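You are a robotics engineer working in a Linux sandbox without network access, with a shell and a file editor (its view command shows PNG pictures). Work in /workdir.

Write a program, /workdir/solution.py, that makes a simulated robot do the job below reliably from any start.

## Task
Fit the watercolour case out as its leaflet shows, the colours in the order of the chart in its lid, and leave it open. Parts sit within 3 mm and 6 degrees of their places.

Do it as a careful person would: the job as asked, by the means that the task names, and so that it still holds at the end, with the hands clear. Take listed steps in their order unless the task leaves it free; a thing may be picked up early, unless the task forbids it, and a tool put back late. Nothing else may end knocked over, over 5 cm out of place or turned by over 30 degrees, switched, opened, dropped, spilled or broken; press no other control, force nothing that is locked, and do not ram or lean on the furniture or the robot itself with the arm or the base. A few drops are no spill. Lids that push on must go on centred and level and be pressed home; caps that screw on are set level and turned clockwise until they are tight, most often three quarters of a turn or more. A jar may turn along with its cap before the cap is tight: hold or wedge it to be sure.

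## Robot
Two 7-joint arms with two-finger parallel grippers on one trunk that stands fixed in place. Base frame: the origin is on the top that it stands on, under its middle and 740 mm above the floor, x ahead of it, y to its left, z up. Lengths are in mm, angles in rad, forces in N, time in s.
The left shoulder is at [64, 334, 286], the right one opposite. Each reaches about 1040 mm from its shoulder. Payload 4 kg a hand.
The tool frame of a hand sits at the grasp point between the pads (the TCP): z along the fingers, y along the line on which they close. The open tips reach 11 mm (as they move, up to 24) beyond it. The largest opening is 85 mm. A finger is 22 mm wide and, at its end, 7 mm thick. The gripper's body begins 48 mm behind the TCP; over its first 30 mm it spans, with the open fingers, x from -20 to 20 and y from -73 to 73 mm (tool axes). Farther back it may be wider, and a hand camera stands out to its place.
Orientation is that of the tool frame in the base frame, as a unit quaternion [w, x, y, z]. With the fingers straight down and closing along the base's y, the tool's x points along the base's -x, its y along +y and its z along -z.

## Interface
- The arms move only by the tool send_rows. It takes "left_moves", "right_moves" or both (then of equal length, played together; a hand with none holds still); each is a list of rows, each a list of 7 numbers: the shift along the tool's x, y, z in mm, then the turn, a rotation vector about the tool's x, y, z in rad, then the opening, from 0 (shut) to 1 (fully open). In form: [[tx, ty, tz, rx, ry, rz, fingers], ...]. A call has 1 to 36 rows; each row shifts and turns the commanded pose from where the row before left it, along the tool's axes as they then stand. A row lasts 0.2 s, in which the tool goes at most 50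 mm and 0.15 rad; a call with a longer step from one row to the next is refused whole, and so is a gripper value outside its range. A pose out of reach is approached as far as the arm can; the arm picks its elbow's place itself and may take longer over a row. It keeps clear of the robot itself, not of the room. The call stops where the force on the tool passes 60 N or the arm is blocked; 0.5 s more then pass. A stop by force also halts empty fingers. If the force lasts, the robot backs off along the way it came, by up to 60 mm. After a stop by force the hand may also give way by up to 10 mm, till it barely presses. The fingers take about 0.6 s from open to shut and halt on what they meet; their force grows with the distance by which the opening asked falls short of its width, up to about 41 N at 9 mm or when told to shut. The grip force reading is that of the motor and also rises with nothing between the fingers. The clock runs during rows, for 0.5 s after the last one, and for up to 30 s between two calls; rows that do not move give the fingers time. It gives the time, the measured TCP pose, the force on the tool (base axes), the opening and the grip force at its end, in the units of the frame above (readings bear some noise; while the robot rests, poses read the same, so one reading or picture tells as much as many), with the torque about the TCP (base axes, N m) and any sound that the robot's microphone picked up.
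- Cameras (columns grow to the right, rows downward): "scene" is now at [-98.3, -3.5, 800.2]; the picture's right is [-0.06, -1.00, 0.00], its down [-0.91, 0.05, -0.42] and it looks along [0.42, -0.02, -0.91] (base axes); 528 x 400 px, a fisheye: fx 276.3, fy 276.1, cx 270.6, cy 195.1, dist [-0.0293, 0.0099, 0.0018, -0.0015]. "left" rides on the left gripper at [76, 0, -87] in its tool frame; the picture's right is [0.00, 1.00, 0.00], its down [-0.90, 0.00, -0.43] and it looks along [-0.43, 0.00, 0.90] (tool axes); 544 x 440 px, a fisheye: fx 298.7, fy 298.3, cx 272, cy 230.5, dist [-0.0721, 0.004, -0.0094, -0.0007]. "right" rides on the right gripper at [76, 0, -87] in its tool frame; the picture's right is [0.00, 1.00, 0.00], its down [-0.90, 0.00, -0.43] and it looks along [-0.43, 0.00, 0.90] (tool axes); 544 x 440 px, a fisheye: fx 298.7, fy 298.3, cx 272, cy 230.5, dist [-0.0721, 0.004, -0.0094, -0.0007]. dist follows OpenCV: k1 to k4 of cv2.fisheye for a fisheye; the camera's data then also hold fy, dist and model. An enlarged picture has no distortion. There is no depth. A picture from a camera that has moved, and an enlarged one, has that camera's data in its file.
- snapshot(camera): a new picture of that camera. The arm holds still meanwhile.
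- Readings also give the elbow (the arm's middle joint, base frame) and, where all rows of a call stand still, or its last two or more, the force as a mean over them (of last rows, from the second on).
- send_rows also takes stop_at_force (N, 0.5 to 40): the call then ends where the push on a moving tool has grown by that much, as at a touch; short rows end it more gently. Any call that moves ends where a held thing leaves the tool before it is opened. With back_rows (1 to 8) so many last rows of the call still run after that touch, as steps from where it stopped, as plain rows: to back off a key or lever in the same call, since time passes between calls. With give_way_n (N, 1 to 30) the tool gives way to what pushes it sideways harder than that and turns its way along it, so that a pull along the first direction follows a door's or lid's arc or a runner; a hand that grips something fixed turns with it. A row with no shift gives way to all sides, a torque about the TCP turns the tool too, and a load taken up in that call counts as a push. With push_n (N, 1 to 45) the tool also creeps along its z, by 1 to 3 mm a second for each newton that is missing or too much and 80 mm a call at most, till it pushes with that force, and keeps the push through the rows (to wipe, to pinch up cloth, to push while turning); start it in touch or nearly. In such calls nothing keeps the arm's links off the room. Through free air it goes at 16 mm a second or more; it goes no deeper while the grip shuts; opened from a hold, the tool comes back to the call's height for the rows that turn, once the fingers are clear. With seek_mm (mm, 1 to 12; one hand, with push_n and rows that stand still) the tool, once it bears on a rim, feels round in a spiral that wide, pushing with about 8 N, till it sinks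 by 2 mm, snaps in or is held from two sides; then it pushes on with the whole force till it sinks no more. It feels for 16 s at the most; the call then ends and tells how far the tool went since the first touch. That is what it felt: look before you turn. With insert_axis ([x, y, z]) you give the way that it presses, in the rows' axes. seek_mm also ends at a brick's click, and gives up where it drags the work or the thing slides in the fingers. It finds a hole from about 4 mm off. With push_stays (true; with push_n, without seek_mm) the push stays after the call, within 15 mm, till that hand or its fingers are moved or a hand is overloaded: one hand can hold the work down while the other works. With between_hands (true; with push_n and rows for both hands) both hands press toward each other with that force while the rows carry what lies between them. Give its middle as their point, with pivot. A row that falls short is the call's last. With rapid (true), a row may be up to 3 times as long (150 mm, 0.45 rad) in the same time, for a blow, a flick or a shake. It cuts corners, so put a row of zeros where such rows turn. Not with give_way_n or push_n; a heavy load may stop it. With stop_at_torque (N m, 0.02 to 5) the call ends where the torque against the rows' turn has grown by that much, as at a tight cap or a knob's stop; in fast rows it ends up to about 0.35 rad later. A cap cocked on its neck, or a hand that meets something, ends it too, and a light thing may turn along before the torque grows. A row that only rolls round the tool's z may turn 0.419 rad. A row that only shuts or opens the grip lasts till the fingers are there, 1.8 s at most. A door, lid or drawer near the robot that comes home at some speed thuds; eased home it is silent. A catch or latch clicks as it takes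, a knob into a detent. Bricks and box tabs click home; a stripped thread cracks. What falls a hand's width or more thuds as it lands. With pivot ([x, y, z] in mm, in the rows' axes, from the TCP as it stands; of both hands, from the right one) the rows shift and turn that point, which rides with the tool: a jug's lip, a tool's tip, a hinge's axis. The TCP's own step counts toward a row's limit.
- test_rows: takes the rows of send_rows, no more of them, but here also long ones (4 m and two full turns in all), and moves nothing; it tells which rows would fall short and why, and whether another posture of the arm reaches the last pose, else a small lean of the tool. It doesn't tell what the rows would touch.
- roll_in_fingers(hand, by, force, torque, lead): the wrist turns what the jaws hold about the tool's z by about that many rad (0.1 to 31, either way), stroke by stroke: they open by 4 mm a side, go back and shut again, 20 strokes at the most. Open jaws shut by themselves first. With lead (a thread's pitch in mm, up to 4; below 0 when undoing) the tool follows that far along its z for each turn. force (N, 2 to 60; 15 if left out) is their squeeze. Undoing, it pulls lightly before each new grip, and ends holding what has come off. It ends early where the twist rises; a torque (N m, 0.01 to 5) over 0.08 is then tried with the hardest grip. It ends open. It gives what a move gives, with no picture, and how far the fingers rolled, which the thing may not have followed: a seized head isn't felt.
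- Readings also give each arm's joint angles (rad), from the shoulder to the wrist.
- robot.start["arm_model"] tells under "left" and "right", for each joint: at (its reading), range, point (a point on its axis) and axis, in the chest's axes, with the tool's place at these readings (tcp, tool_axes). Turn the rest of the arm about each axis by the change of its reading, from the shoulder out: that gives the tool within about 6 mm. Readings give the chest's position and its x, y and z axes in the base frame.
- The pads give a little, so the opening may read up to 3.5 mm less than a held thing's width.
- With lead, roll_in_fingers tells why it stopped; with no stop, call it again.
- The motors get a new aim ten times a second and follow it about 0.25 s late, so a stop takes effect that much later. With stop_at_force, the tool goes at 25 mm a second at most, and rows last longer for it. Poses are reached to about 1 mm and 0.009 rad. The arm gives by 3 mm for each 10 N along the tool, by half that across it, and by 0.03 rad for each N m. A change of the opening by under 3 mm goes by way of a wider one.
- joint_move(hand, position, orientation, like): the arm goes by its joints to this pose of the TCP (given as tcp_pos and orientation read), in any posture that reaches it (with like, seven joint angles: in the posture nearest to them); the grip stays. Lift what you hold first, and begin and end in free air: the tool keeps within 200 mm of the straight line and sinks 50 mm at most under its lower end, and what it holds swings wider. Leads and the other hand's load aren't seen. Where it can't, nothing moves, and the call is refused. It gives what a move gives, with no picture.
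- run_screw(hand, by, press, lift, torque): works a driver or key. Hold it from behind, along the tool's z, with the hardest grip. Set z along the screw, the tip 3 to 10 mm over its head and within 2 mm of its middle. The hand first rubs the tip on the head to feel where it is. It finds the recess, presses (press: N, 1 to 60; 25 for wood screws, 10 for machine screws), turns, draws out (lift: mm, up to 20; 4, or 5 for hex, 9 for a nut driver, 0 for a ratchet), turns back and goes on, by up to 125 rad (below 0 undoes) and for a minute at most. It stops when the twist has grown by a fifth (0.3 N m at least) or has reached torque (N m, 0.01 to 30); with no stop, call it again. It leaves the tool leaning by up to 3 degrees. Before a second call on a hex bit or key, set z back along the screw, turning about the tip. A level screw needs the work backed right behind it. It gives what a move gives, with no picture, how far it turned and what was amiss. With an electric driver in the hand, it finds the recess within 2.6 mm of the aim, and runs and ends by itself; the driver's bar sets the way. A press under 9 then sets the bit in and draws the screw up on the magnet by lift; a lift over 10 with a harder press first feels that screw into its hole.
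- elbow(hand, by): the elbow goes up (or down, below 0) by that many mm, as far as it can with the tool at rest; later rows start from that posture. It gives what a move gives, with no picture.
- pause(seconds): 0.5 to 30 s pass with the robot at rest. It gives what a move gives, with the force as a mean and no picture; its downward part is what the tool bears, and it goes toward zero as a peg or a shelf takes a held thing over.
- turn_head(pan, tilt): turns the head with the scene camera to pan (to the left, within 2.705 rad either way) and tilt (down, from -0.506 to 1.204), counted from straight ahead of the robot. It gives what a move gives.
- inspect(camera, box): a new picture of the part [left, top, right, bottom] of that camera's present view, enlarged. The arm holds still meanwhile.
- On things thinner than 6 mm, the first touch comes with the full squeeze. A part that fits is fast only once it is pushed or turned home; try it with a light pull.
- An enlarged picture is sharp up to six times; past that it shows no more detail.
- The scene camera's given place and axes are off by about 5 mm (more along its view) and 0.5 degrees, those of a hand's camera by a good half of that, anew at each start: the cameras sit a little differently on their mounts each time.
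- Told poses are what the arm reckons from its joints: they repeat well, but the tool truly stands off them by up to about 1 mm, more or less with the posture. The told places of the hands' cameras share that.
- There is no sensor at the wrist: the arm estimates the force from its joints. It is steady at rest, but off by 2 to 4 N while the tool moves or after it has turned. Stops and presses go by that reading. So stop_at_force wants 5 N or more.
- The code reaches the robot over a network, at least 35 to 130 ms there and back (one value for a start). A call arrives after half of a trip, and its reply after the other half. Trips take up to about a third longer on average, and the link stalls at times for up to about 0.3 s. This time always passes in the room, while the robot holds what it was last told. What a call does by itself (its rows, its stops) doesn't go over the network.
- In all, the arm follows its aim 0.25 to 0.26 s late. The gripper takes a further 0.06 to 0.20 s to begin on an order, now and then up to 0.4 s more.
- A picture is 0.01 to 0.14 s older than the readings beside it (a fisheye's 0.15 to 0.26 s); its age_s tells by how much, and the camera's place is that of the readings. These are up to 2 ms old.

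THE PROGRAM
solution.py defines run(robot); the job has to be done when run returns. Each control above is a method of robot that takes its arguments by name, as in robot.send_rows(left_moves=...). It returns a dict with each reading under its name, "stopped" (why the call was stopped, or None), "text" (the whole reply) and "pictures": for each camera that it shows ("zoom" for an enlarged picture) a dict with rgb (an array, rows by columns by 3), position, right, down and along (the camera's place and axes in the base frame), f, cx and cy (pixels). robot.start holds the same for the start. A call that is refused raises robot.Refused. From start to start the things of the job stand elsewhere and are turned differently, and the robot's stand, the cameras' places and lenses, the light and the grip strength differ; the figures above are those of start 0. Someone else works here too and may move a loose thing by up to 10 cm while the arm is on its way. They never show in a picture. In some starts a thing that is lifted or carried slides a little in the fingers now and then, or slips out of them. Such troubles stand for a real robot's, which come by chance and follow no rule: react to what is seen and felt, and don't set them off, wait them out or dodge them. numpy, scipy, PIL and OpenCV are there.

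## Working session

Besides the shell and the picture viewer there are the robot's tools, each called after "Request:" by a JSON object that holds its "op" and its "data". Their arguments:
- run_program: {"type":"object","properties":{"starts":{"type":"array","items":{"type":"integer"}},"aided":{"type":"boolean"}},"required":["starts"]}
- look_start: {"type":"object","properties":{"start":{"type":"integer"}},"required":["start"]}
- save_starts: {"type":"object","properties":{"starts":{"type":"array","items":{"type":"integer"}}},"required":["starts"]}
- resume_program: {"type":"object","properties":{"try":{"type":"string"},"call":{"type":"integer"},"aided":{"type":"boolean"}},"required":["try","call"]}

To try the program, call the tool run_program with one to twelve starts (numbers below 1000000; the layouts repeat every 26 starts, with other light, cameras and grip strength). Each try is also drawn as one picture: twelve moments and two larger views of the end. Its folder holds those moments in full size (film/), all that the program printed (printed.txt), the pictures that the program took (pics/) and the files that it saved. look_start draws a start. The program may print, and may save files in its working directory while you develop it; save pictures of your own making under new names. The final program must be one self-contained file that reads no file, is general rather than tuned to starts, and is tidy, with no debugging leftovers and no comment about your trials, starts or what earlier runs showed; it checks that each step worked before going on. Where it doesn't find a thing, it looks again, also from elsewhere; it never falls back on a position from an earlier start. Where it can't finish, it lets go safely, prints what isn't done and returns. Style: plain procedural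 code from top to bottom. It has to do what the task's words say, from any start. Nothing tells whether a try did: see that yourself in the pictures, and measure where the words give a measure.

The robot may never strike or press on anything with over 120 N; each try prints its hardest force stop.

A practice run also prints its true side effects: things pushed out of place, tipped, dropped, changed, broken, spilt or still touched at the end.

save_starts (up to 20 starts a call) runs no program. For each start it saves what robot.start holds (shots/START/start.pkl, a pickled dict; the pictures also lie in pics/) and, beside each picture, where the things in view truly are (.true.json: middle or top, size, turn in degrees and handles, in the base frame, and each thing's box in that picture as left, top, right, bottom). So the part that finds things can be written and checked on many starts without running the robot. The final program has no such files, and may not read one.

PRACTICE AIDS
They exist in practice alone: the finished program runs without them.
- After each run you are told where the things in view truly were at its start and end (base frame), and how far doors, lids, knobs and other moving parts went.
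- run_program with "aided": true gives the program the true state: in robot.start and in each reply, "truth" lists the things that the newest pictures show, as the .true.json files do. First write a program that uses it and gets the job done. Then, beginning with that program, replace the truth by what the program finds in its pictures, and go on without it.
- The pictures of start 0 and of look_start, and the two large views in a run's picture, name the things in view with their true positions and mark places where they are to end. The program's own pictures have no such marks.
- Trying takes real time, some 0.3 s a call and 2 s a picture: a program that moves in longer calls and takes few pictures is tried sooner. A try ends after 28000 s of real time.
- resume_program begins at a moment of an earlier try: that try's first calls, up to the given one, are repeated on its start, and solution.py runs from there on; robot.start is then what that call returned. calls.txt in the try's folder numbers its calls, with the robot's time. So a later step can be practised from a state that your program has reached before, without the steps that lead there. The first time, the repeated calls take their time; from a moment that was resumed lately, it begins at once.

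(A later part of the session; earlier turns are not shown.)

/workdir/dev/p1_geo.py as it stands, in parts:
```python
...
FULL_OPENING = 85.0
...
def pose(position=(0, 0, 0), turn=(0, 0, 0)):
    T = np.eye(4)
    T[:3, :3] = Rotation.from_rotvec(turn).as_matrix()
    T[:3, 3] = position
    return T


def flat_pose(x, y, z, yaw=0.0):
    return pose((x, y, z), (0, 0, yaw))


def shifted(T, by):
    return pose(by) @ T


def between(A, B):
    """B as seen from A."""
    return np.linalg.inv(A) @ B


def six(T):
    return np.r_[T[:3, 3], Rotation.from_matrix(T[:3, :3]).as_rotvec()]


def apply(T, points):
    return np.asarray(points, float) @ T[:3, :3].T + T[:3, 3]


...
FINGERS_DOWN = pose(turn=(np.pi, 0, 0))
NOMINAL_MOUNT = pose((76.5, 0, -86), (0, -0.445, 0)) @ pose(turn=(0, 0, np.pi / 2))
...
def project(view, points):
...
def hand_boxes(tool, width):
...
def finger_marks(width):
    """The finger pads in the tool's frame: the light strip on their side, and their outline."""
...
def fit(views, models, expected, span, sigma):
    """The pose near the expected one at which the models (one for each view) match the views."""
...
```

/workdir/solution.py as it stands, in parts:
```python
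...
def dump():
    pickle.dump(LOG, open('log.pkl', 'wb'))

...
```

View /tmp/m.png

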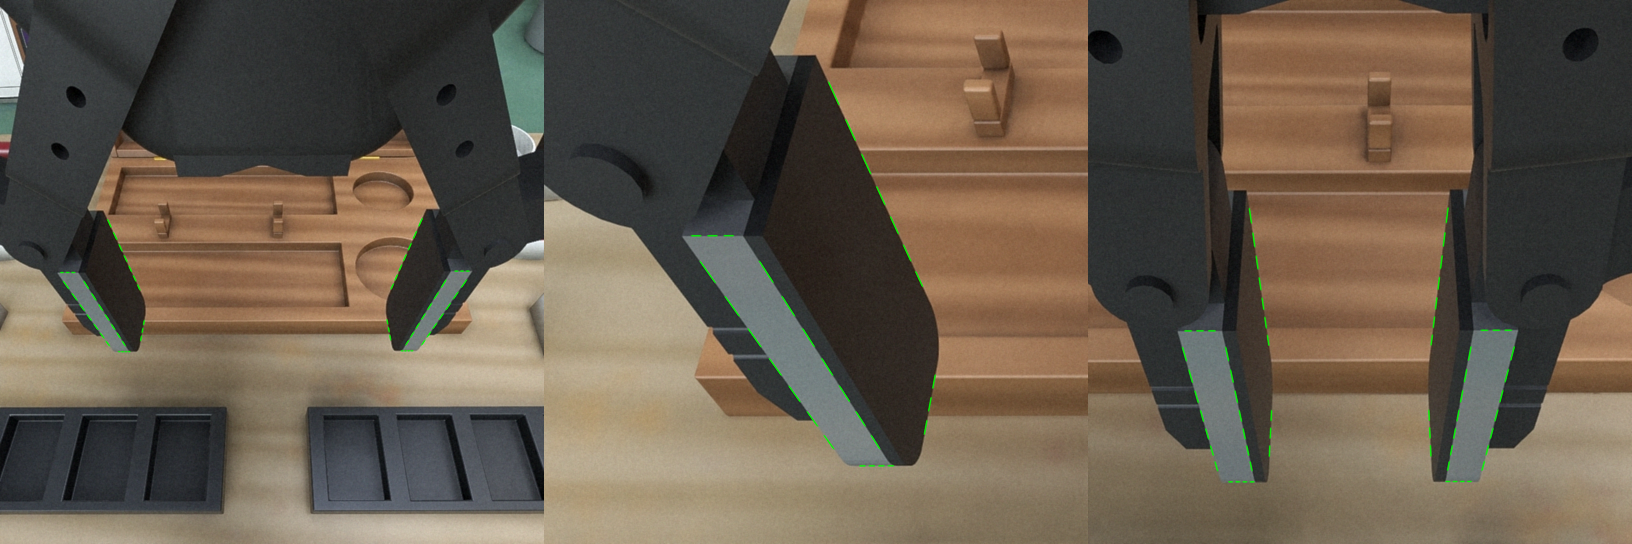

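```bash
cd /workdir/dev; cat > p3_arm.py <<'EOF'


# ---------------------------------------------------------------- the arm
def read_pose(reading, hand="right"):
    w, x, y, z = reading[hand + "_orientation"]
    return pose(reading[hand + "_tcp_pos"], Rotation.from_quat([x, y, z, w]).as_rotvec())


def tool_pose(arm):
    return read_pose(arm.reading)


def width_of(arm):
    return arm.reading["right_width"]


def hand_pose(position, yaw=0.0, lean=0.0):
    """Fingers down, the camera on the side that yaw points to, the wrist leaning that way too."""
    return flat_pose(*position, yaw) @ FINGERS_DOWN @ pose(turn=(0, -lean, 0))


def rows_between(A, B, opening, pace):
    shift, turn = B[:3, 3] - A[:3, 3], six(between(A, B))[3:]
    count = int(max(1, np.ceil(np.linalg.norm(shift) / pace), np.ceil(np.linalg.norm(turn) / 0.14)))
    axes = [(A @ pose(turn=turn * i / count))[:3, :3] for i in range(count)]
    return [[float(v) for v in (*(R.T @ shift / count), *(turn / count), opening)] for R in axes]


def move(arm, goals, width=None, pace=40.0, rest=1, **options):
    """Takes the tool through these poses. Gives why it stopped short, or None."""
    if width is not None:
        arm.opening = float(np.clip(width / FULL_OPENING, 0, 1))
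    rows = []
    for goal in goals:
        rows += rows_between(arm.aim, goal, arm.opening, pace)
        arm.aim = goal
    rows += [[0, 0, 0, 0, 0, 0, arm.opening]] * rest
    stopped = None
    while rows and not stopped:
        arm.reading = arm.robot.send_rows(right_moves=rows[:36], **options)
        rows, stopped = rows[36:], arm.reading["stopped"]
    lag = six(between(arm.aim, tool_pose(arm)))
    if stopped or np.linalg.norm(lag[:3]) > 2.5 or np.linalg.norm(lag[3:]) > 0.03:
        arm.aim = tool_pose(arm)
    return stopped


def settle(arm, goal, tries=6):
    """Nudges the tool, whose joints stick a little, until it reads as being at the goal."""
    for _ in range(tries):
        error = six(between(tool_pose(arm), goal))
        error[3:5] = 0
        if np.abs(error[:2]).max() < 0.3 and abs(error[5]) < arm.roll_tolerance:
            break
        error[2] *= abs(error[2]) > 0.6
        error[5] *= abs(error[5]) >= arm.roll_tolerance
        if move(arm, [arm.aim @ pose(0.8 * error[:3], 0.8 * error[3:])], rest=0):
            break


def as_view(arm, picture):
    tool = tool_pose(arm)
    return {**picture, "pose": tool @ arm.mount, "tool": tool, "hidden": hand_boxes(tool, width_of(arm))}


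def wide_view(arm):
    return as_view(arm, arm.robot.snapshot(camera="right")["pictures"]["right"])


def close_view(arm, points):
    """An enlarged picture that takes in these points."""
    lens = as_view(arm, arm.robot.start["pictures"]["right"])
    rows, columns = lens["rgb"].shape[:2]
    uv = project(lens, points)
    middle = (uv.min(0) + uv.max(0)) / 2
    half = np.clip(np.ptp(uv, axis=0).max() / 2, 46, 150)
    middle = np.clip(middle, half, np.array([columns, rows]) - half)
    box = [int(v) for v in (*(middle - half), *(middle + half))]
    return as_view(arm, arm.robot.inspect(camera="right", box=box)["pictures"]["zoom"])


def around(T, half_x, half_y):
    return apply(T, [(half_x, 0, 0), (-half_x, 0, 0), (0, half_y, 0), (0, -half_y, 0)])


def clear_left_hand(robot):
    here = read_pose(robot.start, "left")
    above = shifted(here, Z * max(0.0, 330 - here[2, 3]))
    aside = shifted(above, [450 - here[0, 3], max(0.0, 300 - here[1, 3]), 0])
    robot.send_rows(left_moves=(rows_between(here, above, 1.0, 40) + rows_between(above, aside, 1.0, 40))[:36])


def face_the_robot(arm, goal):
    """Brings the hand to the goal, rolling the wrist through the middle of its range."""
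    here = tool_pose(arm)
    position = np.array([*here[:2, 3], max(here[2, 3], 300.0)])
    yaw = np.arctan2(here[1, 0], here[0, 0])
    yaw = yaw - 2 * np.pi * np.round((yaw - arm.reading["right_joint angles"][6]) / (2 * np.pi))
    halfway = hand_pose((position + [*goal[:2, 3], position[2]]) / 2, yaw / 2)
    move(arm, [hand_pose(position, yaw), halfway, goal], width=FULL_OPENING)


def calibrate_camera(arm):
    """Finds how the camera truly sits, from the finger pads in its picture."""
    tool, width = tool_pose(arm), width_of(arm)
    view = close_view(arm, apply(tool, [(0, y, z) for y in (-58, 58) for z in (-30, 15)]))
    view = {**view, "pose": NOMINAL_MOUNT, "hidden": []}
    T, share = fit([view], [finger_marks(width)], np.eye(4), (9, 9, 9, 0, 0, 0), (4, 4, 4, 0.005, 0.005, 0.005))
    if share > 0.6:
        arm.mount = np.linalg.inv(T) @ NOMINAL_MOUNT
    return share > 0.6
EOF
cat > tail_survey.py <<'EOF'

import pickle
def run(robot):
    arm = SimpleNamespace(robot=robot, reading=robot.start, aim=read_pose(robot.start), opening=1.0, mount=NOMINAL_MOUNT, roll_tolerance=0.004)
    log = {}
    clear_left_hand(robot)
    face_the_robot(arm, hand_pose((410, -330, 260), 0, 0.55))
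    print(calibrate_camera(arm), six(NOMINAL_MOUNT @ np.linalg.inv(arm.mount)).round(3), arm.reading['right_joint angles'])
    log['chart'] = wide_view(arm)
    for i, y in enumerate((-490, -305, -120)):
        move(arm, [hand_pose((330, y, 240))])
        log[f'top{i}'] = close_view(arm, around(flat_pose(350, y, 22), 175, 150))
    print(calibrate_camera(arm), six(NOMINAL_MOUNT @ np.linalg.inv(arm.mount)).round(3))
    pickle.dump(log, open('log.pkl', 'wb'))
EOF
cat p1_geo.py p3_arm.py tail_survey.py > ../solution.py
```

```text
(no output)
```

Request:
{"op": "run_program", "data": {"starts": [4,5,10,24]}}

```text
start 4: the program ran to its end; ended at 15 s after 11 calls; force stops 0; side effects: none; picture: runs/011_start4/film.png
truly, at the start (base frame, mm): pan rail middle [466.0, -375.0, 15.0], turned 90.0 degrees; pan rail middle [466.0, -185.0, 15.0], turned 90.0 degrees; watercolour block middle [391.0, -30.0, 17.0], turned 90.0 degrees; watercolour block middle [311.0, -450.0, 17.0], turned 96.0 degrees; watercolour block middle [311.0, -110.0, 17.0], turned 85.0 degrees; watercolour block middle [391.0, -530.0, 17.0], turned 88.0 degrees; watercolour block middle [311.0, -530.0, 17.0], turned 97.0 degrees; watercolour block middle [391.0, -110.0, 17.0], turned 86.0 degrees; watercolour block middle [391.0, -450.0, 17.0], turned 86.0 degrees; watercolour block middle [311.0, -30.0, 17.0], turned 97.0 degrees; mixing well middle [231.0, -110.0, 18.0], turned 90.0 degrees; brass dipper middle [231.0, -30.0, 22.0], turned 90.0 degrees; travel brush middle [236.0, -495.0, 23.0], turned 90.0 degrees; empty paint tube middle [261.0, 148.0, 45.0], turned 90.0 degrees; watercolour case lid middle [204.0, -280.0, 89.0], turned to 105.0 degrees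 (shut 0.0, open 105.0); watercolour case middle [316.0, -280.0, 22.0], turned 90.0 degrees
truly, at the end (base frame, mm): pan rail middle [466.0, -375.0, 15.0], turned 90.0 degrees; pan rail middle [466.0, -185.0, 15.0], turned 90.0 degrees; watercolour block middle [391.0, -30.0, 17.0], turned 90.0 degrees; watercolour block middle [311.0, -450.0, 17.0], turned 96.0 degrees; watercolour block middle [311.0, -110.0, 17.0], turned 85.0 degrees; watercolour block middle [391.0, -530.0, 17.0], turned 88.0 degrees; watercolour block middle [311.0, -530.0, 17.0], turned 97.0 degrees; watercolour block middle [391.0, -110.0, 17.0], turned 86.0 degrees; watercolour block middle [391.0, -450.0, 17.0], turned 86.0 degrees; watercolour block middle [311.0, -30.0, 17.0], turned 97.0 degrees; mixing well middle [231.0, -110.0, 18.0], turned 90.0 degrees; brass dipper middle [231.0, -30.0, 22.0], turned 90.0 degrees; travel brush middle [236.0, -495.0, 23.0], turned 90.0 degrees; watercolour case lid middle [204.0, -280.0, 89.0], turned to 105.0 degrees (shut 0.0, open 105.0); watercolour case middle [316.0, -280.0, 22.0], turned 90.0 degrees; paint box board middle [351.0, -280.0, 13.0], turned 90.0 degrees
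truly, parts that move: watercolour case lid turns from 0 (shut) to 105 (open) degrees: 105 at the start, 105 to 105 on the way, 105 at the end
True [-2.942e+00  1.596e+00 -3.171e+00 -1.000e-03 -1.000e-03  0.000e+00] [0.079, 0.553, 0.133, 1.415, -0.038, 1.728, 0.063]
True [-2.949e+00  1.568e+00 -3.136e+00 -1.000e-03 -2.000e-03 -0.000e+00]

start 5: the program ran to its end; ended at 15 s after 11 calls; force stops 0; side effects: none; picture: runs/011_start5/film.png
truly, at the start (base frame, mm): pan rail middle [466.0, -425.0, 15.0], turned 90.0 degrees; pan rail middle [466.0, -235.0, 15.0], turned 90.0 degrees; watercolour block middle [391.0, -80.0, 17.0], turned 90.0 degrees; watercolour block middle [311.0, -500.0, 17.0], turned 96.0 degrees; watercolour block middle [311.0, -160.0, 17.0], turned 85.0 degrees; watercolour block middle [391.0, -580.0, 17.0], turned 88.0 degrees; watercolour block middle [311.0, -580.0, 17.0], turned 97.0 degrees; watercolour block middle [391.0, -160.0, 17.0], turned 86.0 degrees; watercolour block middle [391.0, -500.0, 17.0], turned 86.0 degrees; watercolour block middle [311.0, -80.0, 17.0], turned 97.0 degrees; mixing well middle [231.0, -160.0, 18.0], turned 90.0 degrees; brass dipper middle [231.0, -80.0, 22.0], turned 90.0 degrees; travel brush middle [235.0, -545.0, 23.0], turned 90.0 degrees; paint box board middle [351.0, -330.0, 13.0], turned 90.0 degrees; watercolour case middle [316.0, -330.0, 22.0], turned 90.0 degrees; painting t-shirt middle [362.0, -774.0, 38.0], its own corners (two of the hem, then the upper outer ends) [[370.0, -854.0, 6.0], [358.0, -782.0, 5.0], [460.0, -725.0, 5.0], [286.0, -829.0, 5.0]], the middle of its top edge [386.0, -687.0, 12.0], 20% lying open
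truly, at the end (base frame, mm): pan rail middle [466.0, -425.0, 15.0], turned 90.0 degrees; pan rail middle [466.0, -235.0, 15.0], turned 90.0 degrees; watercolour block middle [391.0, -80.0, 17.0], turned 90.0 degrees; watercolour block middle [311.0, -500.0, 17.0], turned 96.0 degrees; watercolour block middle [311.0, -160.0, 17.0], turned 85.0 degrees; watercolour block middle [391.0, -580.0, 17.0], turned 88.0 degrees; watercolour block middle [311.0, -580.0, 17.0], turned 97.0 degrees; watercolour block middle [391.0, -160.0, 17.0], turned 86.0 degrees; watercolour block middle [391.0, -500.0, 17.0], turned 86.0 degrees; watercolour block middle [311.0, -80.0, 17.0], turned 97.0 degrees; mixing well middle [231.0, -160.0, 18.0], turned 90.0 degrees; brass dipper middle [231.0, -80.0, 22.0], turned 90.0 degrees; travel brush middle [235.0, -545.0, 23.0], turned 90.0 degrees; watercolour case lid middle [204.0, -330.0, 89.0], turned to 105.0 degrees (shut 0.0, open 105.0); empty paint tube middle [261.0, 98.0, 45.0], turned 90.0 degrees; watercolour case middle [316.0, -330.0, 22.0], turned 90.0 degrees
truly, parts that move: watercolour case lid turns from 0 (shut) to 105 (open) degrees: 105 at the start, 105 to 105 on the way, 105 at the end
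True [-1.965e+00  2.320e-01  3.898e+00  2.000e-03 -4.000e-03 -3.000e-03] [-0.019, 0.552, -0.028, 1.408, 0.01, 1.728, -0.01]
True [-1.900e+00  2.130e-01  3.892e+00  3.000e-03 -2.000e-03 -3.000e-03]

start 10: the program ran to its end; ended at 15 s after 11 calls; force stops 0; side effects: none; picture: runs/011_start10/film.png
truly, at the start (base frame, mm): pan rail middle [466.0, -425.0, 15.0], turned 90.0 degrees; pan rail middle [466.0, -235.0, 15.0], turned 90.0 degrees; watercolour block middle [391.0, -80.0, 17.0], turned 90.0 degrees; watercolour block middle [311.0, -500.0, 17.0], turned 96.0 degrees; watercolour block middle [311.0, -160.0, 17.0], turned 85.0 degrees; watercolour block middle [391.0, -580.0, 17.0], turned 88.0 degrees; watercolour block middle [311.0, -580.0, 17.0], turned 97.0 degrees; watercolour block middle [391.0, -160.0, 17.0], turned 86.0 degrees; watercolour block middle [391.0, -500.0, 17.0], turned 86.0 degrees; watercolour block middle [311.0, -80.0, 17.0], turned 97.0 degrees; mixing well middle [231.0, -160.0, 18.0], turned 90.0 degrees; brass dipper middle [231.0, -80.0, 22.0], turned 90.0 degrees; travel brush middle [236.0, -545.0, 23.0], turned 90.0 degrees; painting t-shirt middle [362.0, -774.0, 38.0], its own corners (two of the hem, then the upper outer ends) [[370.0, -854.0, 6.0], [359.0, -782.0, 5.0], [460.0, -725.0, 5.0], [286.0, -829.0, 5.0]], the middle of its top edge [386.0, -686.0, 12.0], 20% lying open; basket middle [371.0, -778.0, 35.0], turned 0.0 degrees; watercolour case lid middle [204.0, -330.0, 89.0], turned to 105.0 degrees (shut 0.0, open 105.0)
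truly, at the end (base frame, mm): pan rail middle [466.0, -425.0, 15.0], turned 90.0 degrees; pan rail middle [466.0, -235.0, 15.0], turned 90.0 degrees; watercolour block middle [391.0, -80.0, 17.0], turned 90.0 degrees; watercolour block middle [311.0, -500.0, 17.0], turned 96.0 degrees; watercolour block middle [311.0, -160.0, 17.0], turned 85.0 degrees; watercolour block middle [391.0, -580.0, 17.0], turned 88.0 degrees; watercolour block middle [311.0, -580.0, 17.0], turned 97.0 degrees; watercolour block middle [391.0, -160.0, 17.0], turned 86.0 degrees; watercolour block middle [391.0, -500.0, 17.0], turned 86.0 degrees; watercolour block middle [311.0, -80.0, 17.0], turned 97.0 degrees; mixing well middle [231.0, -160.0, 18.0], turned 90.0 degrees; brass dipper middle [231.0, -80.0, 22.0], turned 90.0 degrees; travel brush middle [236.0, -545.0, 23.0], turned 90.0 degrees; watercolour case lid middle [204.0, -330.0, 89.0], turned to 105.0 degrees (shut 0.0, open 105.0); empty paint tube middle [261.0, 98.0, 45.0], turned 90.0 degrees; watercolour case middle [316.0, -330.0, 22.0], turned 90.0 degrees
truly, parts that move: watercolour case lid turns from 0 (shut) to 105 (open) degrees: 105 at the start, 105 to 105 on the way, 105 at the end
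True [-1.027  1.049  1.521 -0.005 -0.004  0.002] [-0.199, 0.583, -0.335, 1.398, 0.115, 1.74, -0.147]
True [-9.740e-01  1.021e+00  1.647e+00 -5.000e-03 -1.000e-03  1.000e-03]

start 24: the program ran to its end; ended at 14 s after 11 calls; force stops 0; side effects: none; picture: runs/011_start24/film.png
truly, at the start (base frame, mm): pan rail middle [466.0, -425.0, 15.0], turned 90.0 degrees; pan rail middle [466.0, -235.0, 15.0], turned 90.0 degrees; watercolour block middle [391.0, -80.0, 17.0], turned 90.0 degrees; watercolour block middle [311.0, -500.0, 17.0], turned 96.0 degrees; watercolour block middle [311.0, -160.0, 17.0], turned 85.0 degrees; watercolour block middle [391.0, -580.0, 17.0], turned 88.0 degrees; watercolour block middle [311.0, -580.0, 17.0], turned 97.0 degrees; watercolour block middle [391.0, -160.0, 17.0], turned 86.0 degrees; watercolour block middle [391.0, -500.0, 17.0], turned 86.0 degrees; watercolour block middle [311.0, -80.0, 17.0], turned 97.0 degrees; mixing well middle [231.0, -160.0, 18.0], turned 90.0 degrees; brass dipper middle [231.0, -80.0, 22.0], turned 90.0 degrees; travel brush middle [235.0, -545.0, 23.0], turned 90.0 degrees; empty paint tube middle [261.0, 98.0, 45.0], turned 90.0 degrees; leaflet middle [5.0, -646.0, 133.0], turned 85.0 degrees; brass nozzle middle [261.0, 158.0, 29.0], turned 90.0 degrees
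truly, at the end (base frame, mm): pan rail middle [466.0, -425.0, 15.0], turned 90.0 degrees; pan rail middle [466.0, -235.0, 15.0], turned 90.0 degrees; watercolour block middle [391.0, -80.0, 17.0], turned 90.0 degrees; watercolour block middle [311.0, -500.0, 17.0], turned 96.0 degrees; watercolour block middle [311.0, -160.0, 17.0], turned 85.0 degrees; watercolour block middle [391.0, -580.0, 17.0], turned 88.0 degrees; watercolour block middle [311.0, -580.0, 17.0], turned 97.0 degrees; watercolour block middle [391.0, -160.0, 17.0], turned 86.0 degrees; watercolour block middle [391.0, -500.0, 17.0], turned 86.0 degrees; watercolour block middle [311.0, -80.0, 17.0], turned 97.0 degrees; mixing well middle [231.0, -160.0, 18.0], turned 90.0 degrees; brass dipper middle [231.0, -80.0, 22.0], turned 90.0 degrees; travel brush middle [235.0, -545.0, 23.0], turned 90.0 degrees; watercolour case lid middle [204.0, -330.0, 89.0], turned to 105.0 degrees (shut 0.0, open 105.0); empty paint tube middle [261.0, 98.0, 45.0], turned 90.0 degrees; watercolour case middle [316.0, -330.0, 22.0], turned 90.0 degrees
truly, parts that move: watercolour case lid turns from 0 (shut) to 105 (open) degrees: 105 at the start, 105 to 105 on the way, 105 at the end
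True [ 0.35   1.067  0.935  0.004 -0.004 -0.004] [0.031, 0.55, 0.059, 1.412, -0.017, 1.728, 0.03]
True [ 4.390e-01  1.015e+00  1.004e+00  4.000e-03 -1.000e-03 -5.000e-03]
```

```bash
cd /workdir && ls -la . dev runs && cat dev/p1_geo.py
```

```text
.:
total 56
drwxr-xr-x  7 agent agent  4096 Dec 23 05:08 .
drwxr-xr-x 22 root  root   4096 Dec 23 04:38 ..
drwxr-xr-x  2 agent agent  4096 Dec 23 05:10 dev
drwxr-xr-x  2 agent agent  4096 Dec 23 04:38 pics
drwxr-xr-x 14 agent agent  4096 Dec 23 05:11 runs
drwxr-xr-x 30 agent agent  4096 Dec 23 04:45 shots
-rw-r--r--  1 agent agent 20710 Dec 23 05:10 solution.py
drwxr-xr-x  3 agent agent  4096 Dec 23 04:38 start0

dev:
total 84
drwxr-xr-x 2 agent agent  4096 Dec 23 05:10 .
drwxr-xr-x 7 agent agent  4096 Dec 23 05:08 ..
-rw-r--r-- 1 agent agent  2511 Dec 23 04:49 base.py
-rw-r--r-- 1 agent agent   200 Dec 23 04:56 he0.npy
-rw-r--r-- 1 agent agent  1485 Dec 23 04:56 he0.py
-rw-r--r-- 1 agent agent  1010 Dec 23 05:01 m_case.py
-rw-r--r-- 1 agent agent   640 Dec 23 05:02 m_f2.py
-rw-r--r-- 1 agent agent  2434 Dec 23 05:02 m_fing.py
-rw-r--r-- 1 agent agent  1433 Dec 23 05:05 m_mv.py
-rw-r--r-- 1 agent agent  1854 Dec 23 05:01 m_parts.py
-rw-r--r-- 1 agent agent  4306 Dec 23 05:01 meas.py
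-rw-r--r-- 1 agent agent 15414 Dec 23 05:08 p1_geo.py
-rw-r--r-- 1 agent agent  4553 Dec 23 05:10 p3_arm.py
-rw-r--r-- 1 agent agent   715 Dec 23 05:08 t_fing.py
-rw-r--r-- 1 agent agent   743 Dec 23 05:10 tail_survey.py
-rw-r--r-- 1 agent agent  3075 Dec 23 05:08 tools.py

runs:
total 56
drwxr-xr-x 14 agent agent 4096 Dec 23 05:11 .
drwxr-xr-x  7 agent agent 4096 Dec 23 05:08 ..
drwxr-xr-x  3 agent agent 4096 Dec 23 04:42 002_start1
drwxr-xr-x  4 agent agent 4096 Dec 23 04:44 003_start0
drwxr-xr-x  4 agent agent 4096 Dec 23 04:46 005_start0
drwxr-xr-x  4 agent agent 4096 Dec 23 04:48 006_start0
drwxr-xr-x  4 agent agent 4096 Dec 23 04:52 007_start0
drwxr-xr-x  4 agent agent 4096 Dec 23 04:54 008_start0
drwxr-xr-x  4 agent agent 4096 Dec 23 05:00 009_start0
drwxr-xr-x  4 agent agent 4096 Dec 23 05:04 010_start0
drwxr-xr-x  4 agent agent 4096 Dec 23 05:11 011_start10
drwxr-xr-x  4 agent agent 4096 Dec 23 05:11 011_start24
drwxr-xr-x  4 agent agent 4096 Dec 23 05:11 011_start4
drwxr-xr-x  4 agent agent 4096 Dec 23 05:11 011_start5
"""Fit out the watercolour case as its leaflet shows, with the right hand and its camera.

The order is the leaflet's: the two pan rails, the row of colours by the hinge, the front row,
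the dipper and the mixing well, the brush. The order of the colours is read from the lid's chart.
Poses are 4 x 4 matrices in the base frame; lengths are in mm and angles in rad.
"""
from itertools import permutations
from types import SimpleNamespace

import cv2
import numpy as np
from scipy.ndimage import gaussian_filter1d, maximum_filter1d
from scipy.optimize import least_squares, linear_sum_assignment
from scipy.spatial.transform import Rotation

# ---------------------------------------------------------------- sizes of the set and the hand
# A thing's frame has z up and its origin in the middle of its top face (the brush: of its axis).
# The case's x runs from the hinge to its front, its y from the rails to the round pockets.
BOARD_TOP = 9.0
CASE_HEIGHT = 13.0
POCKET_DEPTH = 6.0
RAIL_POCKETS = [(-38.6, -29.0), (38.6, -29.0)]
PAN_POCKETS = [-54.0, -18.0, 18.0, 54.0]
CUP_POCKETS = {"dipper": (-36.7, 80.0), "well": (35.1, 80.0)}
BRUSH_PLACE = (0.0, -29.0, 9.0)
HALF = {"rail": (25.0, 75.0), "block": (20.0, 13.0), "dipper": (20.0, 20.0), "well": (26.0, 26.0),
        "brush": (6.0, 72.0)}
HEIGHT = {"rail": 11.0, "block": 15.0, "dipper": 26.0, "well": 18.0, "brush": 6.0}
# The brush's outline: distance from its middle toward the tip, and radius there.
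BRUSH_SHAPE = np.array([(-72, 4.3), (-52, 6.0), (45, 6.0), (56, 4.7), (60, 4.6), (72, 0.5)])
# The chart's swatches in the lid: up from the hinge and along it, the top row first.
SWATCHES = np.array([(up, along) for up in (100.5, 51.5) for along in (-70.0, -24.0, 22.0, 68.0)])
HINGE_X = -74.0
CHART_BEHIND_HINGE = 12.0
FULL_OPENING = 85.0

X, Y, Z = np.eye(3)


# ---------------------------------------------------------------- poses
def pose(position=(0, 0, 0), turn=(0, 0, 0)):
    T = np.eye(4)
    T[:3, :3] = Rotation.from_rotvec(turn).as_matrix()
    T[:3, 3] = position
    return T


def flat_pose(x, y, z, yaw=0.0):
    return pose((x, y, z), (0, 0, yaw))


def shifted(T, by):
    return pose(by) @ T


def between(A, B):
    """B as seen from A."""
    return np.linalg.inv(A) @ B


def six(T):
    return np.r_[T[:3, 3], Rotation.from_matrix(T[:3, :3]).as_rotvec()]


def apply(T, points):
    return np.asarray(points, float) @ T[:3, :3].T + T[:3, 3]


def yaw_of(T):
    return np.arctan2(T[1, 0] - T[0, 1] * np.sign(T[2, 2]), T[0, 0] + T[1, 1] * np.sign(T[2, 2]))


def tilt_of(T):
    return np.arccos(min(1.0, abs(T[2, 2])))


def levelled(T):
    return flat_pose(*T[:3, 3], yaw_of(T))


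def wrapped(angle, period=2 * np.pi):
    return (angle + period / 2) % period - period / 2


FINGERS_DOWN = pose(turn=(np.pi, 0, 0))
NOMINAL_MOUNT = pose((76.5, 0, -86), (0, -0.445, 0)) @ pose(turn=(0, 0, np.pi / 2))


def tip_reach(width):
    """How far the fingertips reach beyond the TCP at this opening."""
    return np.sqrt(57.15 ** 2 - (width / 2 - 5.4) ** 2) - 32.5


# ---------------------------------------------------------------- cameras
# A view is a picture's dict with two more entries: "pose" (right, down, along) and "hidden",
# the boxes (pose, half sizes) that may stand between the camera and what it looks at.
def project(view, points):
    x, y, z = apply(np.linalg.inv(view["pose"]), np.atleast_2d(points)).T
    if view.get("dist") is None:
        scale = 1 / np.maximum(z, 1.0)
    else:
        radius = np.hypot(x, y) + 1e-9
        angle = np.arctan2(radius, z)
        scale = angle * (1 + sum(k * angle ** (2 * i + 2) for i, k in enumerate(view["dist"]))) / radius
    return np.stack([view["cx"] + view["f"] * x * scale,
                     view["cy"] + view.get("fy", view["f"]) * y * scale], 1)


def in_sight(view, points, margin=6):
    uv = project(view, points)
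    rows, columns = view["rgb"].shape[:2]
    seen = (uv > margin).all(1) & (uv < [columns - margin, rows - margin]).all(1)
    for box, half in view["hidden"]:
        to_box = np.linalg.inv(box)
        eye = apply(to_box, view["pose"][:3, 3])
        ray = apply(to_box, np.atleast_2d(points)) - eye + 1e-9
        ends = np.stack([(-half - eye) / ray, (half - eye) / ray])
        enter, leave = ends.min(0).max(1), ends.max(0).min(1)
        seen &= ~((enter < leave) & (enter < 1) & (leave > 0))
    return seen


def sample(image, uv):
    uv = uv.astype(np.float32)
    return cv2.remap(image, uv[..., 0], uv[..., 1], cv2.INTER_LINEAR, borderMode=cv2.BORDER_REPLICATE)


def colours_at(view, points):
    return sample(view["rgb"].astype(np.float32), project(view, points)[None])[0]


def hand_boxes(tool, width):
    tip = tip_reach(width)
    boxes = [((0, 0, -75), (21, 75, 29))]
    for side in (-1, 1):
        boxes.append(((0, side * (width / 2 + 3.3), tip - 18), (11.5, 4.2, 18.5)))
        boxes.append(((0, side * (width / 2 + 10), tip - 22), (8, 4.5, 17)))
        boxes.append(((0, side * (width / 2 + 16), tip - 52), (20, 17, 14)))
    return [(tool @ pose(middle), np.array(half, float)) for middle, half in boxes]


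def part_box(kind, T, grow=1.0):
    top = HEIGHT[kind] if kind == "brush" else 0.0
    return (T @ pose((0, 0, (top - HEIGHT[kind]) / 2)),
            np.array([*HALF[kind], (top + HEIGHT[kind]) / 2]) + grow)


def behind(view, boxes):
    return {**view, "hidden": view["hidden"] + list(boxes)}


# ---------------------------------------------------------------- edge models
# A model is an array of marks, short pieces of edge. A mark holds four vectors: its middle, half
# its length, the way to its whiter side (zero if unknown) and the normal of the face that must be
# turned to the camera for it to show.
def line(a, b, facing, whiter=(0, 0, 0), step=6.0):
    a, b = np.array(a, float), np.array(b, float)
    count = max(1, round(np.linalg.norm(b - a) / step))
    return [[a + (b - a) * (i + 0.5) / count, (b - a) / count / 2, whiter, facing] for i in range(count)]


def facing_of(edge, outward):
    return {"top": Z, "foot": outward, "floor": -outward}[edge]


def rectangle(middle, half_x, half_y, edge, whiter_outside=0, step=6.0):
    marks = []
    for out, far, along, length in ((X, half_x, Y, half_y), (Y, half_y, X, half_x)):
        for outward in (out, -out):
            centre, arm = np.array(middle) + outward * far, along * (length - 2.0)
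            marks += line(centre - arm, centre + arm, facing_of(edge, outward), outward * whiter_outside, step)
    return marks


def circle(middle, radius, edge, whiter_outside=0):
    marks = []
    for angle in np.linspace(0, 2 * np.pi, 32, endpoint=False):
        outward = np.array([np.cos(angle), np.sin(angle), 0])
        marks.append([np.array(middle) + outward * radius, np.cross(Z, outward) * 1.7,
                      outward * whiter_outside, facing_of(edge, outward)])
    return marks


def case_marks(empty):
    """The case's edges, with the floors of the pockets that are named in empty."""
    marks = [m for m in rectangle((0, 0, 0), 74, 114, "top", step=8) if m[0][0] > -73]
    marks += [m for m in rectangle((0, 0, -12.5), 74, 114, "foot", step=16) if m[0][0] > -73]
    for name, (x, y) in enumerate(RAIL_POCKETS):
        marks += rectangle((x, y, 0), 25.65, 75.6, "top")
        if name in empty:
            marks += rectangle((x, y, -6.4), 25.65, 75.6, "floor", step=9)
    for name, (x, y) in CUP_POCKETS.items():
        marks += circle((x, y, 0), HALF[name][0] + 0.6, "top")
        if name in empty:
            marks += circle((x, y, -6.4), HALF[name][0] + 0.6, "floor")
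    return np.array(marks, float)


def rail_marks(free_standing):
    marks = rectangle((0, 0, 0), 24.93, 74.8, "top")
    if free_standing:
        marks += rectangle((0, 0, -10), 24.93, 74.8, "foot", 1)
    for y in PAN_POCKETS:
        marks += rectangle((0, y, 0), 20.5, 13.45, "top", step=8)
        marks += rectangle((0, y, -6.2), 20.5, 13.45, "floor", step=12)
    return np.array(marks, float)


def block_marks():
    return np.array(rectangle((0, 0, 0), 20, 13, "top", -1, 4) + rectangle((0, 0, -0.2), 18.75, 11.75, "top", 1, 4)
                    + rectangle((0, 0, -14.2), 20, 13, "foot", step=6), float)


def cup_marks(kind):
    radius = HALF[kind][0]
    return np.array(circle((0, 0, -0.4), radius - 0.1, "top") + circle((0, 0, 0), radius - 1.9, "top")
                    + circle((0, 0, 0.5 - HEIGHT[kind]), radius, "foot"), float)


def brush_marks(T, view):
    """The outline of the round brush as this view sees it."""
    eye = apply(np.linalg.inv(T), view["pose"][:3, 3])
    far = np.hypot(eye[0], eye[2])
    up = np.array([eye[0], 0, eye[2]]) / far
    across = np.cross(Y, up)
    marks = []
    for side in (-1, 1):
        outline = [Y * s + r * (up * r / far + side * across) for s, r in BRUSH_SHAPE]
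        for a, b in zip(outline, outline[1:]):
            marks += line(a, b, up, step=5)
    for s, r in BRUSH_SHAPE[2:4]:
        arc = [Y * s + r * (up * np.cos(a) + across * np.sin(a)) for a in np.linspace(-1.1, 1.1, 6)]
        for a, b in zip(arc, arc[1:]):
            marks += line(a, b, up, Y if s == BRUSH_SHAPE[2, 0] else -Y)
    return np.array(marks, float)


def finger_marks(width):
    """The finger pads in the tool's frame: the light strip on their side, and their outline."""
    tip = tip_reach(width)
    top = tip - 37.5
    marks = []
    for side in (-1, 1):
        face, inner, outer = (side * (width / 2 + y) for y in (0.0, 1.6, 6.6))
        marks += line((11, inner, top + 2), (11, inner, tip - 6), X, side * Y, 4)
        marks += line((11, outer, top + 2), (11, outer, tip - 6), X, step=4)
        marks += line((11, inner + side * 0.5, top), (11, outer - side * 0.5, top), X, step=1.3)
        marks += line((10.2, inner, tip - 2.3), (10.2, outer - side * 0.7, tip - 2.3), X, Z, 1.1)
        marks += line((-11, face, top + 2), (-11, face, tip - 7), X, -side * Y, 4)
        marks += line((-5, face, tip), (5, face, tip), X, -side * Y, 3)
    return np.array(marks, float)


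# ---------------------------------------------------------------- fitting a model to pictures
def edge_profiles(view, marks, T, reach):
    """For each mark in sight: the strength of the picture's edges along the line across it."""
    middle = apply(T, marks[:, 0])
    half, whiter, facing = (marks[:, i] @ T[:3, :3].T for i in (1, 2, 3))
    to_eye = view["pose"][:3, 3] - middle
    far = np.linalg.norm(to_eye, axis=1)
    keep = ((to_eye * facing).sum(1) > 0.12 * far) & in_sight(view, middle - half) & in_sight(view, middle + half)
    if keep.sum() < 4:
        return None
    middle, half, whiter = middle[keep], half[keep], whiter[keep]
    uv = project(view, middle)
    along = project(view, middle + half) - uv
    across = along[:, ::-1] * [-1, 1] / np.linalg.norm(along, axis=1)[:, None]
    sign = np.sign(((project(view, middle + 0.1 * whiter) - uv) * across).sum(1))[:, None]
    px_per_mm = view["f"] / np.median((middle - view["pose"][:3, 3]) @ view["pose"][:3, 2])
    count = int(2 * reach * px_per_mm) + 8
    offsets = np.arange(-count, count + 1) / 2
    grid = (uv[:, None, None] + along[:, None, None] * np.linspace(-1, 1, 9)[None, :, None, None]
            + across[:, None, None] * offsets[None, None, :, None])
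    strips = np.sqrt(sample(view["rgb"].astype(np.float32), grid.reshape(-1, len(offsets), 2)) + 8)
    strips = strips.reshape(len(uv), 9, -1, 3).mean(1)
    either = np.linalg.norm(gaussian_filter1d(strips, 1.8, axis=1, order=1), axis=2) / np.sqrt(3)
    signed = np.maximum(gaussian_filter1d(strips.min(2), 1.8, axis=1, order=1) * sign, 0)
    moved = [project(view, apply(T @ pose(d[:3], d[3:]), marks[keep, 0]))
             for d in np.diag([0.01] * 3 + [1e-4] * 3)]
    slopes = np.stack([((m - uv) * across).sum(1) for m in moved], 1) / ([0.01] * 3 + [1e-4] * 3)
    return SimpleNamespace(strength=2 * np.where(sign != 0, signed, either), offsets=offsets / px_per_mm,
                           slopes=slopes / px_per_mm, pixel=1 / px_per_mm)


def search(views, models, T, span):
    """The pose within span (six half ranges in T's own axes) at which most marks lie on edges."""
    lever = np.abs(models[0][:, 0]).max()
    scale = np.array([1, 1, 1, lever, lever, lever])
    extent = np.array(span) * scale
    step = 0.5
    while np.prod(2 * np.ceil(extent / step) + 1) > 30000:
        step *= 1.15
    axes = [np.arange(-np.ceil(e / step), np.ceil(e / step) + 1) * step for e in extent]
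    trials = np.stack(np.meshgrid(*axes, indexing="ij"), -1).reshape(-1, 6) / scale
    scores = np.zeros(len(trials), np.float32)
    for view, marks in zip(views, models):
        edges = edge_profiles(view, marks, T, np.linalg.norm(extent) + 2 * step)
        if edges is None:
            continue
        spacing = edges.pixel / 2
        worth = edges.strength / (edges.strength + 0.25)
        worth = maximum_filter1d(worth, 2 * int(0.5 * step / spacing) + 1, axis=1).astype(np.float32)
        for row, slope in zip(worth, edges.slopes):
            index = np.rint((trials @ slope - edges.offsets[0]) / spacing).astype(int)
            scores += row[np.clip(index, 0, len(row) - 1)]
    best = trials[np.argmax(scores * (1 - 0.02 * ((trials * scale / (extent + step)) ** 2).sum(1)))]
    return T @ pose(best[:3], best[3:]), step


def refine(views, models, T, expected, sigma):
    """Draws the marks onto the nearest edges. Gives the pose and the share of marks on an edge."""
    share = 0.0
    for width in (1.0, 0.6, 0.4, 0.4):
        slopes, gaps, weights, pixel = [], [], [], 0.0
        for view, marks in zip(views, models):
            edges = edge_profiles(view, marks, T, 2.5)
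            if edges is None:
                continue
            s, pixel = edges.strength, max(pixel, edges.pixel)
            peaks = (s[:, 1:-1] > s[:, :-2]) & (s[:, 1:-1] >= s[:, 2:])
            near = np.exp(-0.5 * (edges.offsets[1:-1] / max(width, pixel)) ** 2)
            at, rows = 1 + np.argmax(peaks * s[:, 1:-1] * near, axis=1), np.arange(len(s))
            a, b, c = s[rows, at - 1], s[rows, at], s[rows, at + 1]
            gaps.append(edges.offsets[at] + edges.pixel / 4 * np.clip((a - c) / (a - 2 * b + c - 1e-9), -1, 1))
            weights.append(b ** 2 / (b ** 2 + 0.12 ** 2))
            slopes.append(edges.slopes)
        if not gaps:
            return T, 0.0
        J, gap, weight = np.concatenate(slopes), np.concatenate(gaps), np.concatenate(weights)
        prior, pull, change = np.diag(0.3 ** 2 / np.square(sigma)), six(between(T, expected)), np.zeros(6)
        for _ in range(6):
            w = weight / (1 + ((gap - J @ change) / (0.5 * max(width, pixel))) ** 2)
            change = np.linalg.solve(J.T @ (J * w[:, None]) + prior, J.T @ (w * gap) + prior @ pull)
        T = T @ pose(change[:3], change[3:])
        share = np.sum(weight * (np.abs(gap - J @ change) < max(0.35, 0.8 * pixel))) / max(len(gap), 16)
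    return T, share


def fit(views, models, expected, span, sigma):
    """The pose near the expected one at which the models (one for each view) match the views."""
    T, step = search(views, models, expected, span)
    if step > 0.6:
        lever = np.abs(models[0][:, 0]).max()
        fine = np.array([1, 1, 1, 1 / lever, 1 / lever, 1 / lever]) * 1.3 * step
        T, step = search(views, models, T, np.minimum(fine, span))
    return refine(views, models, T, expected, sigma)
```

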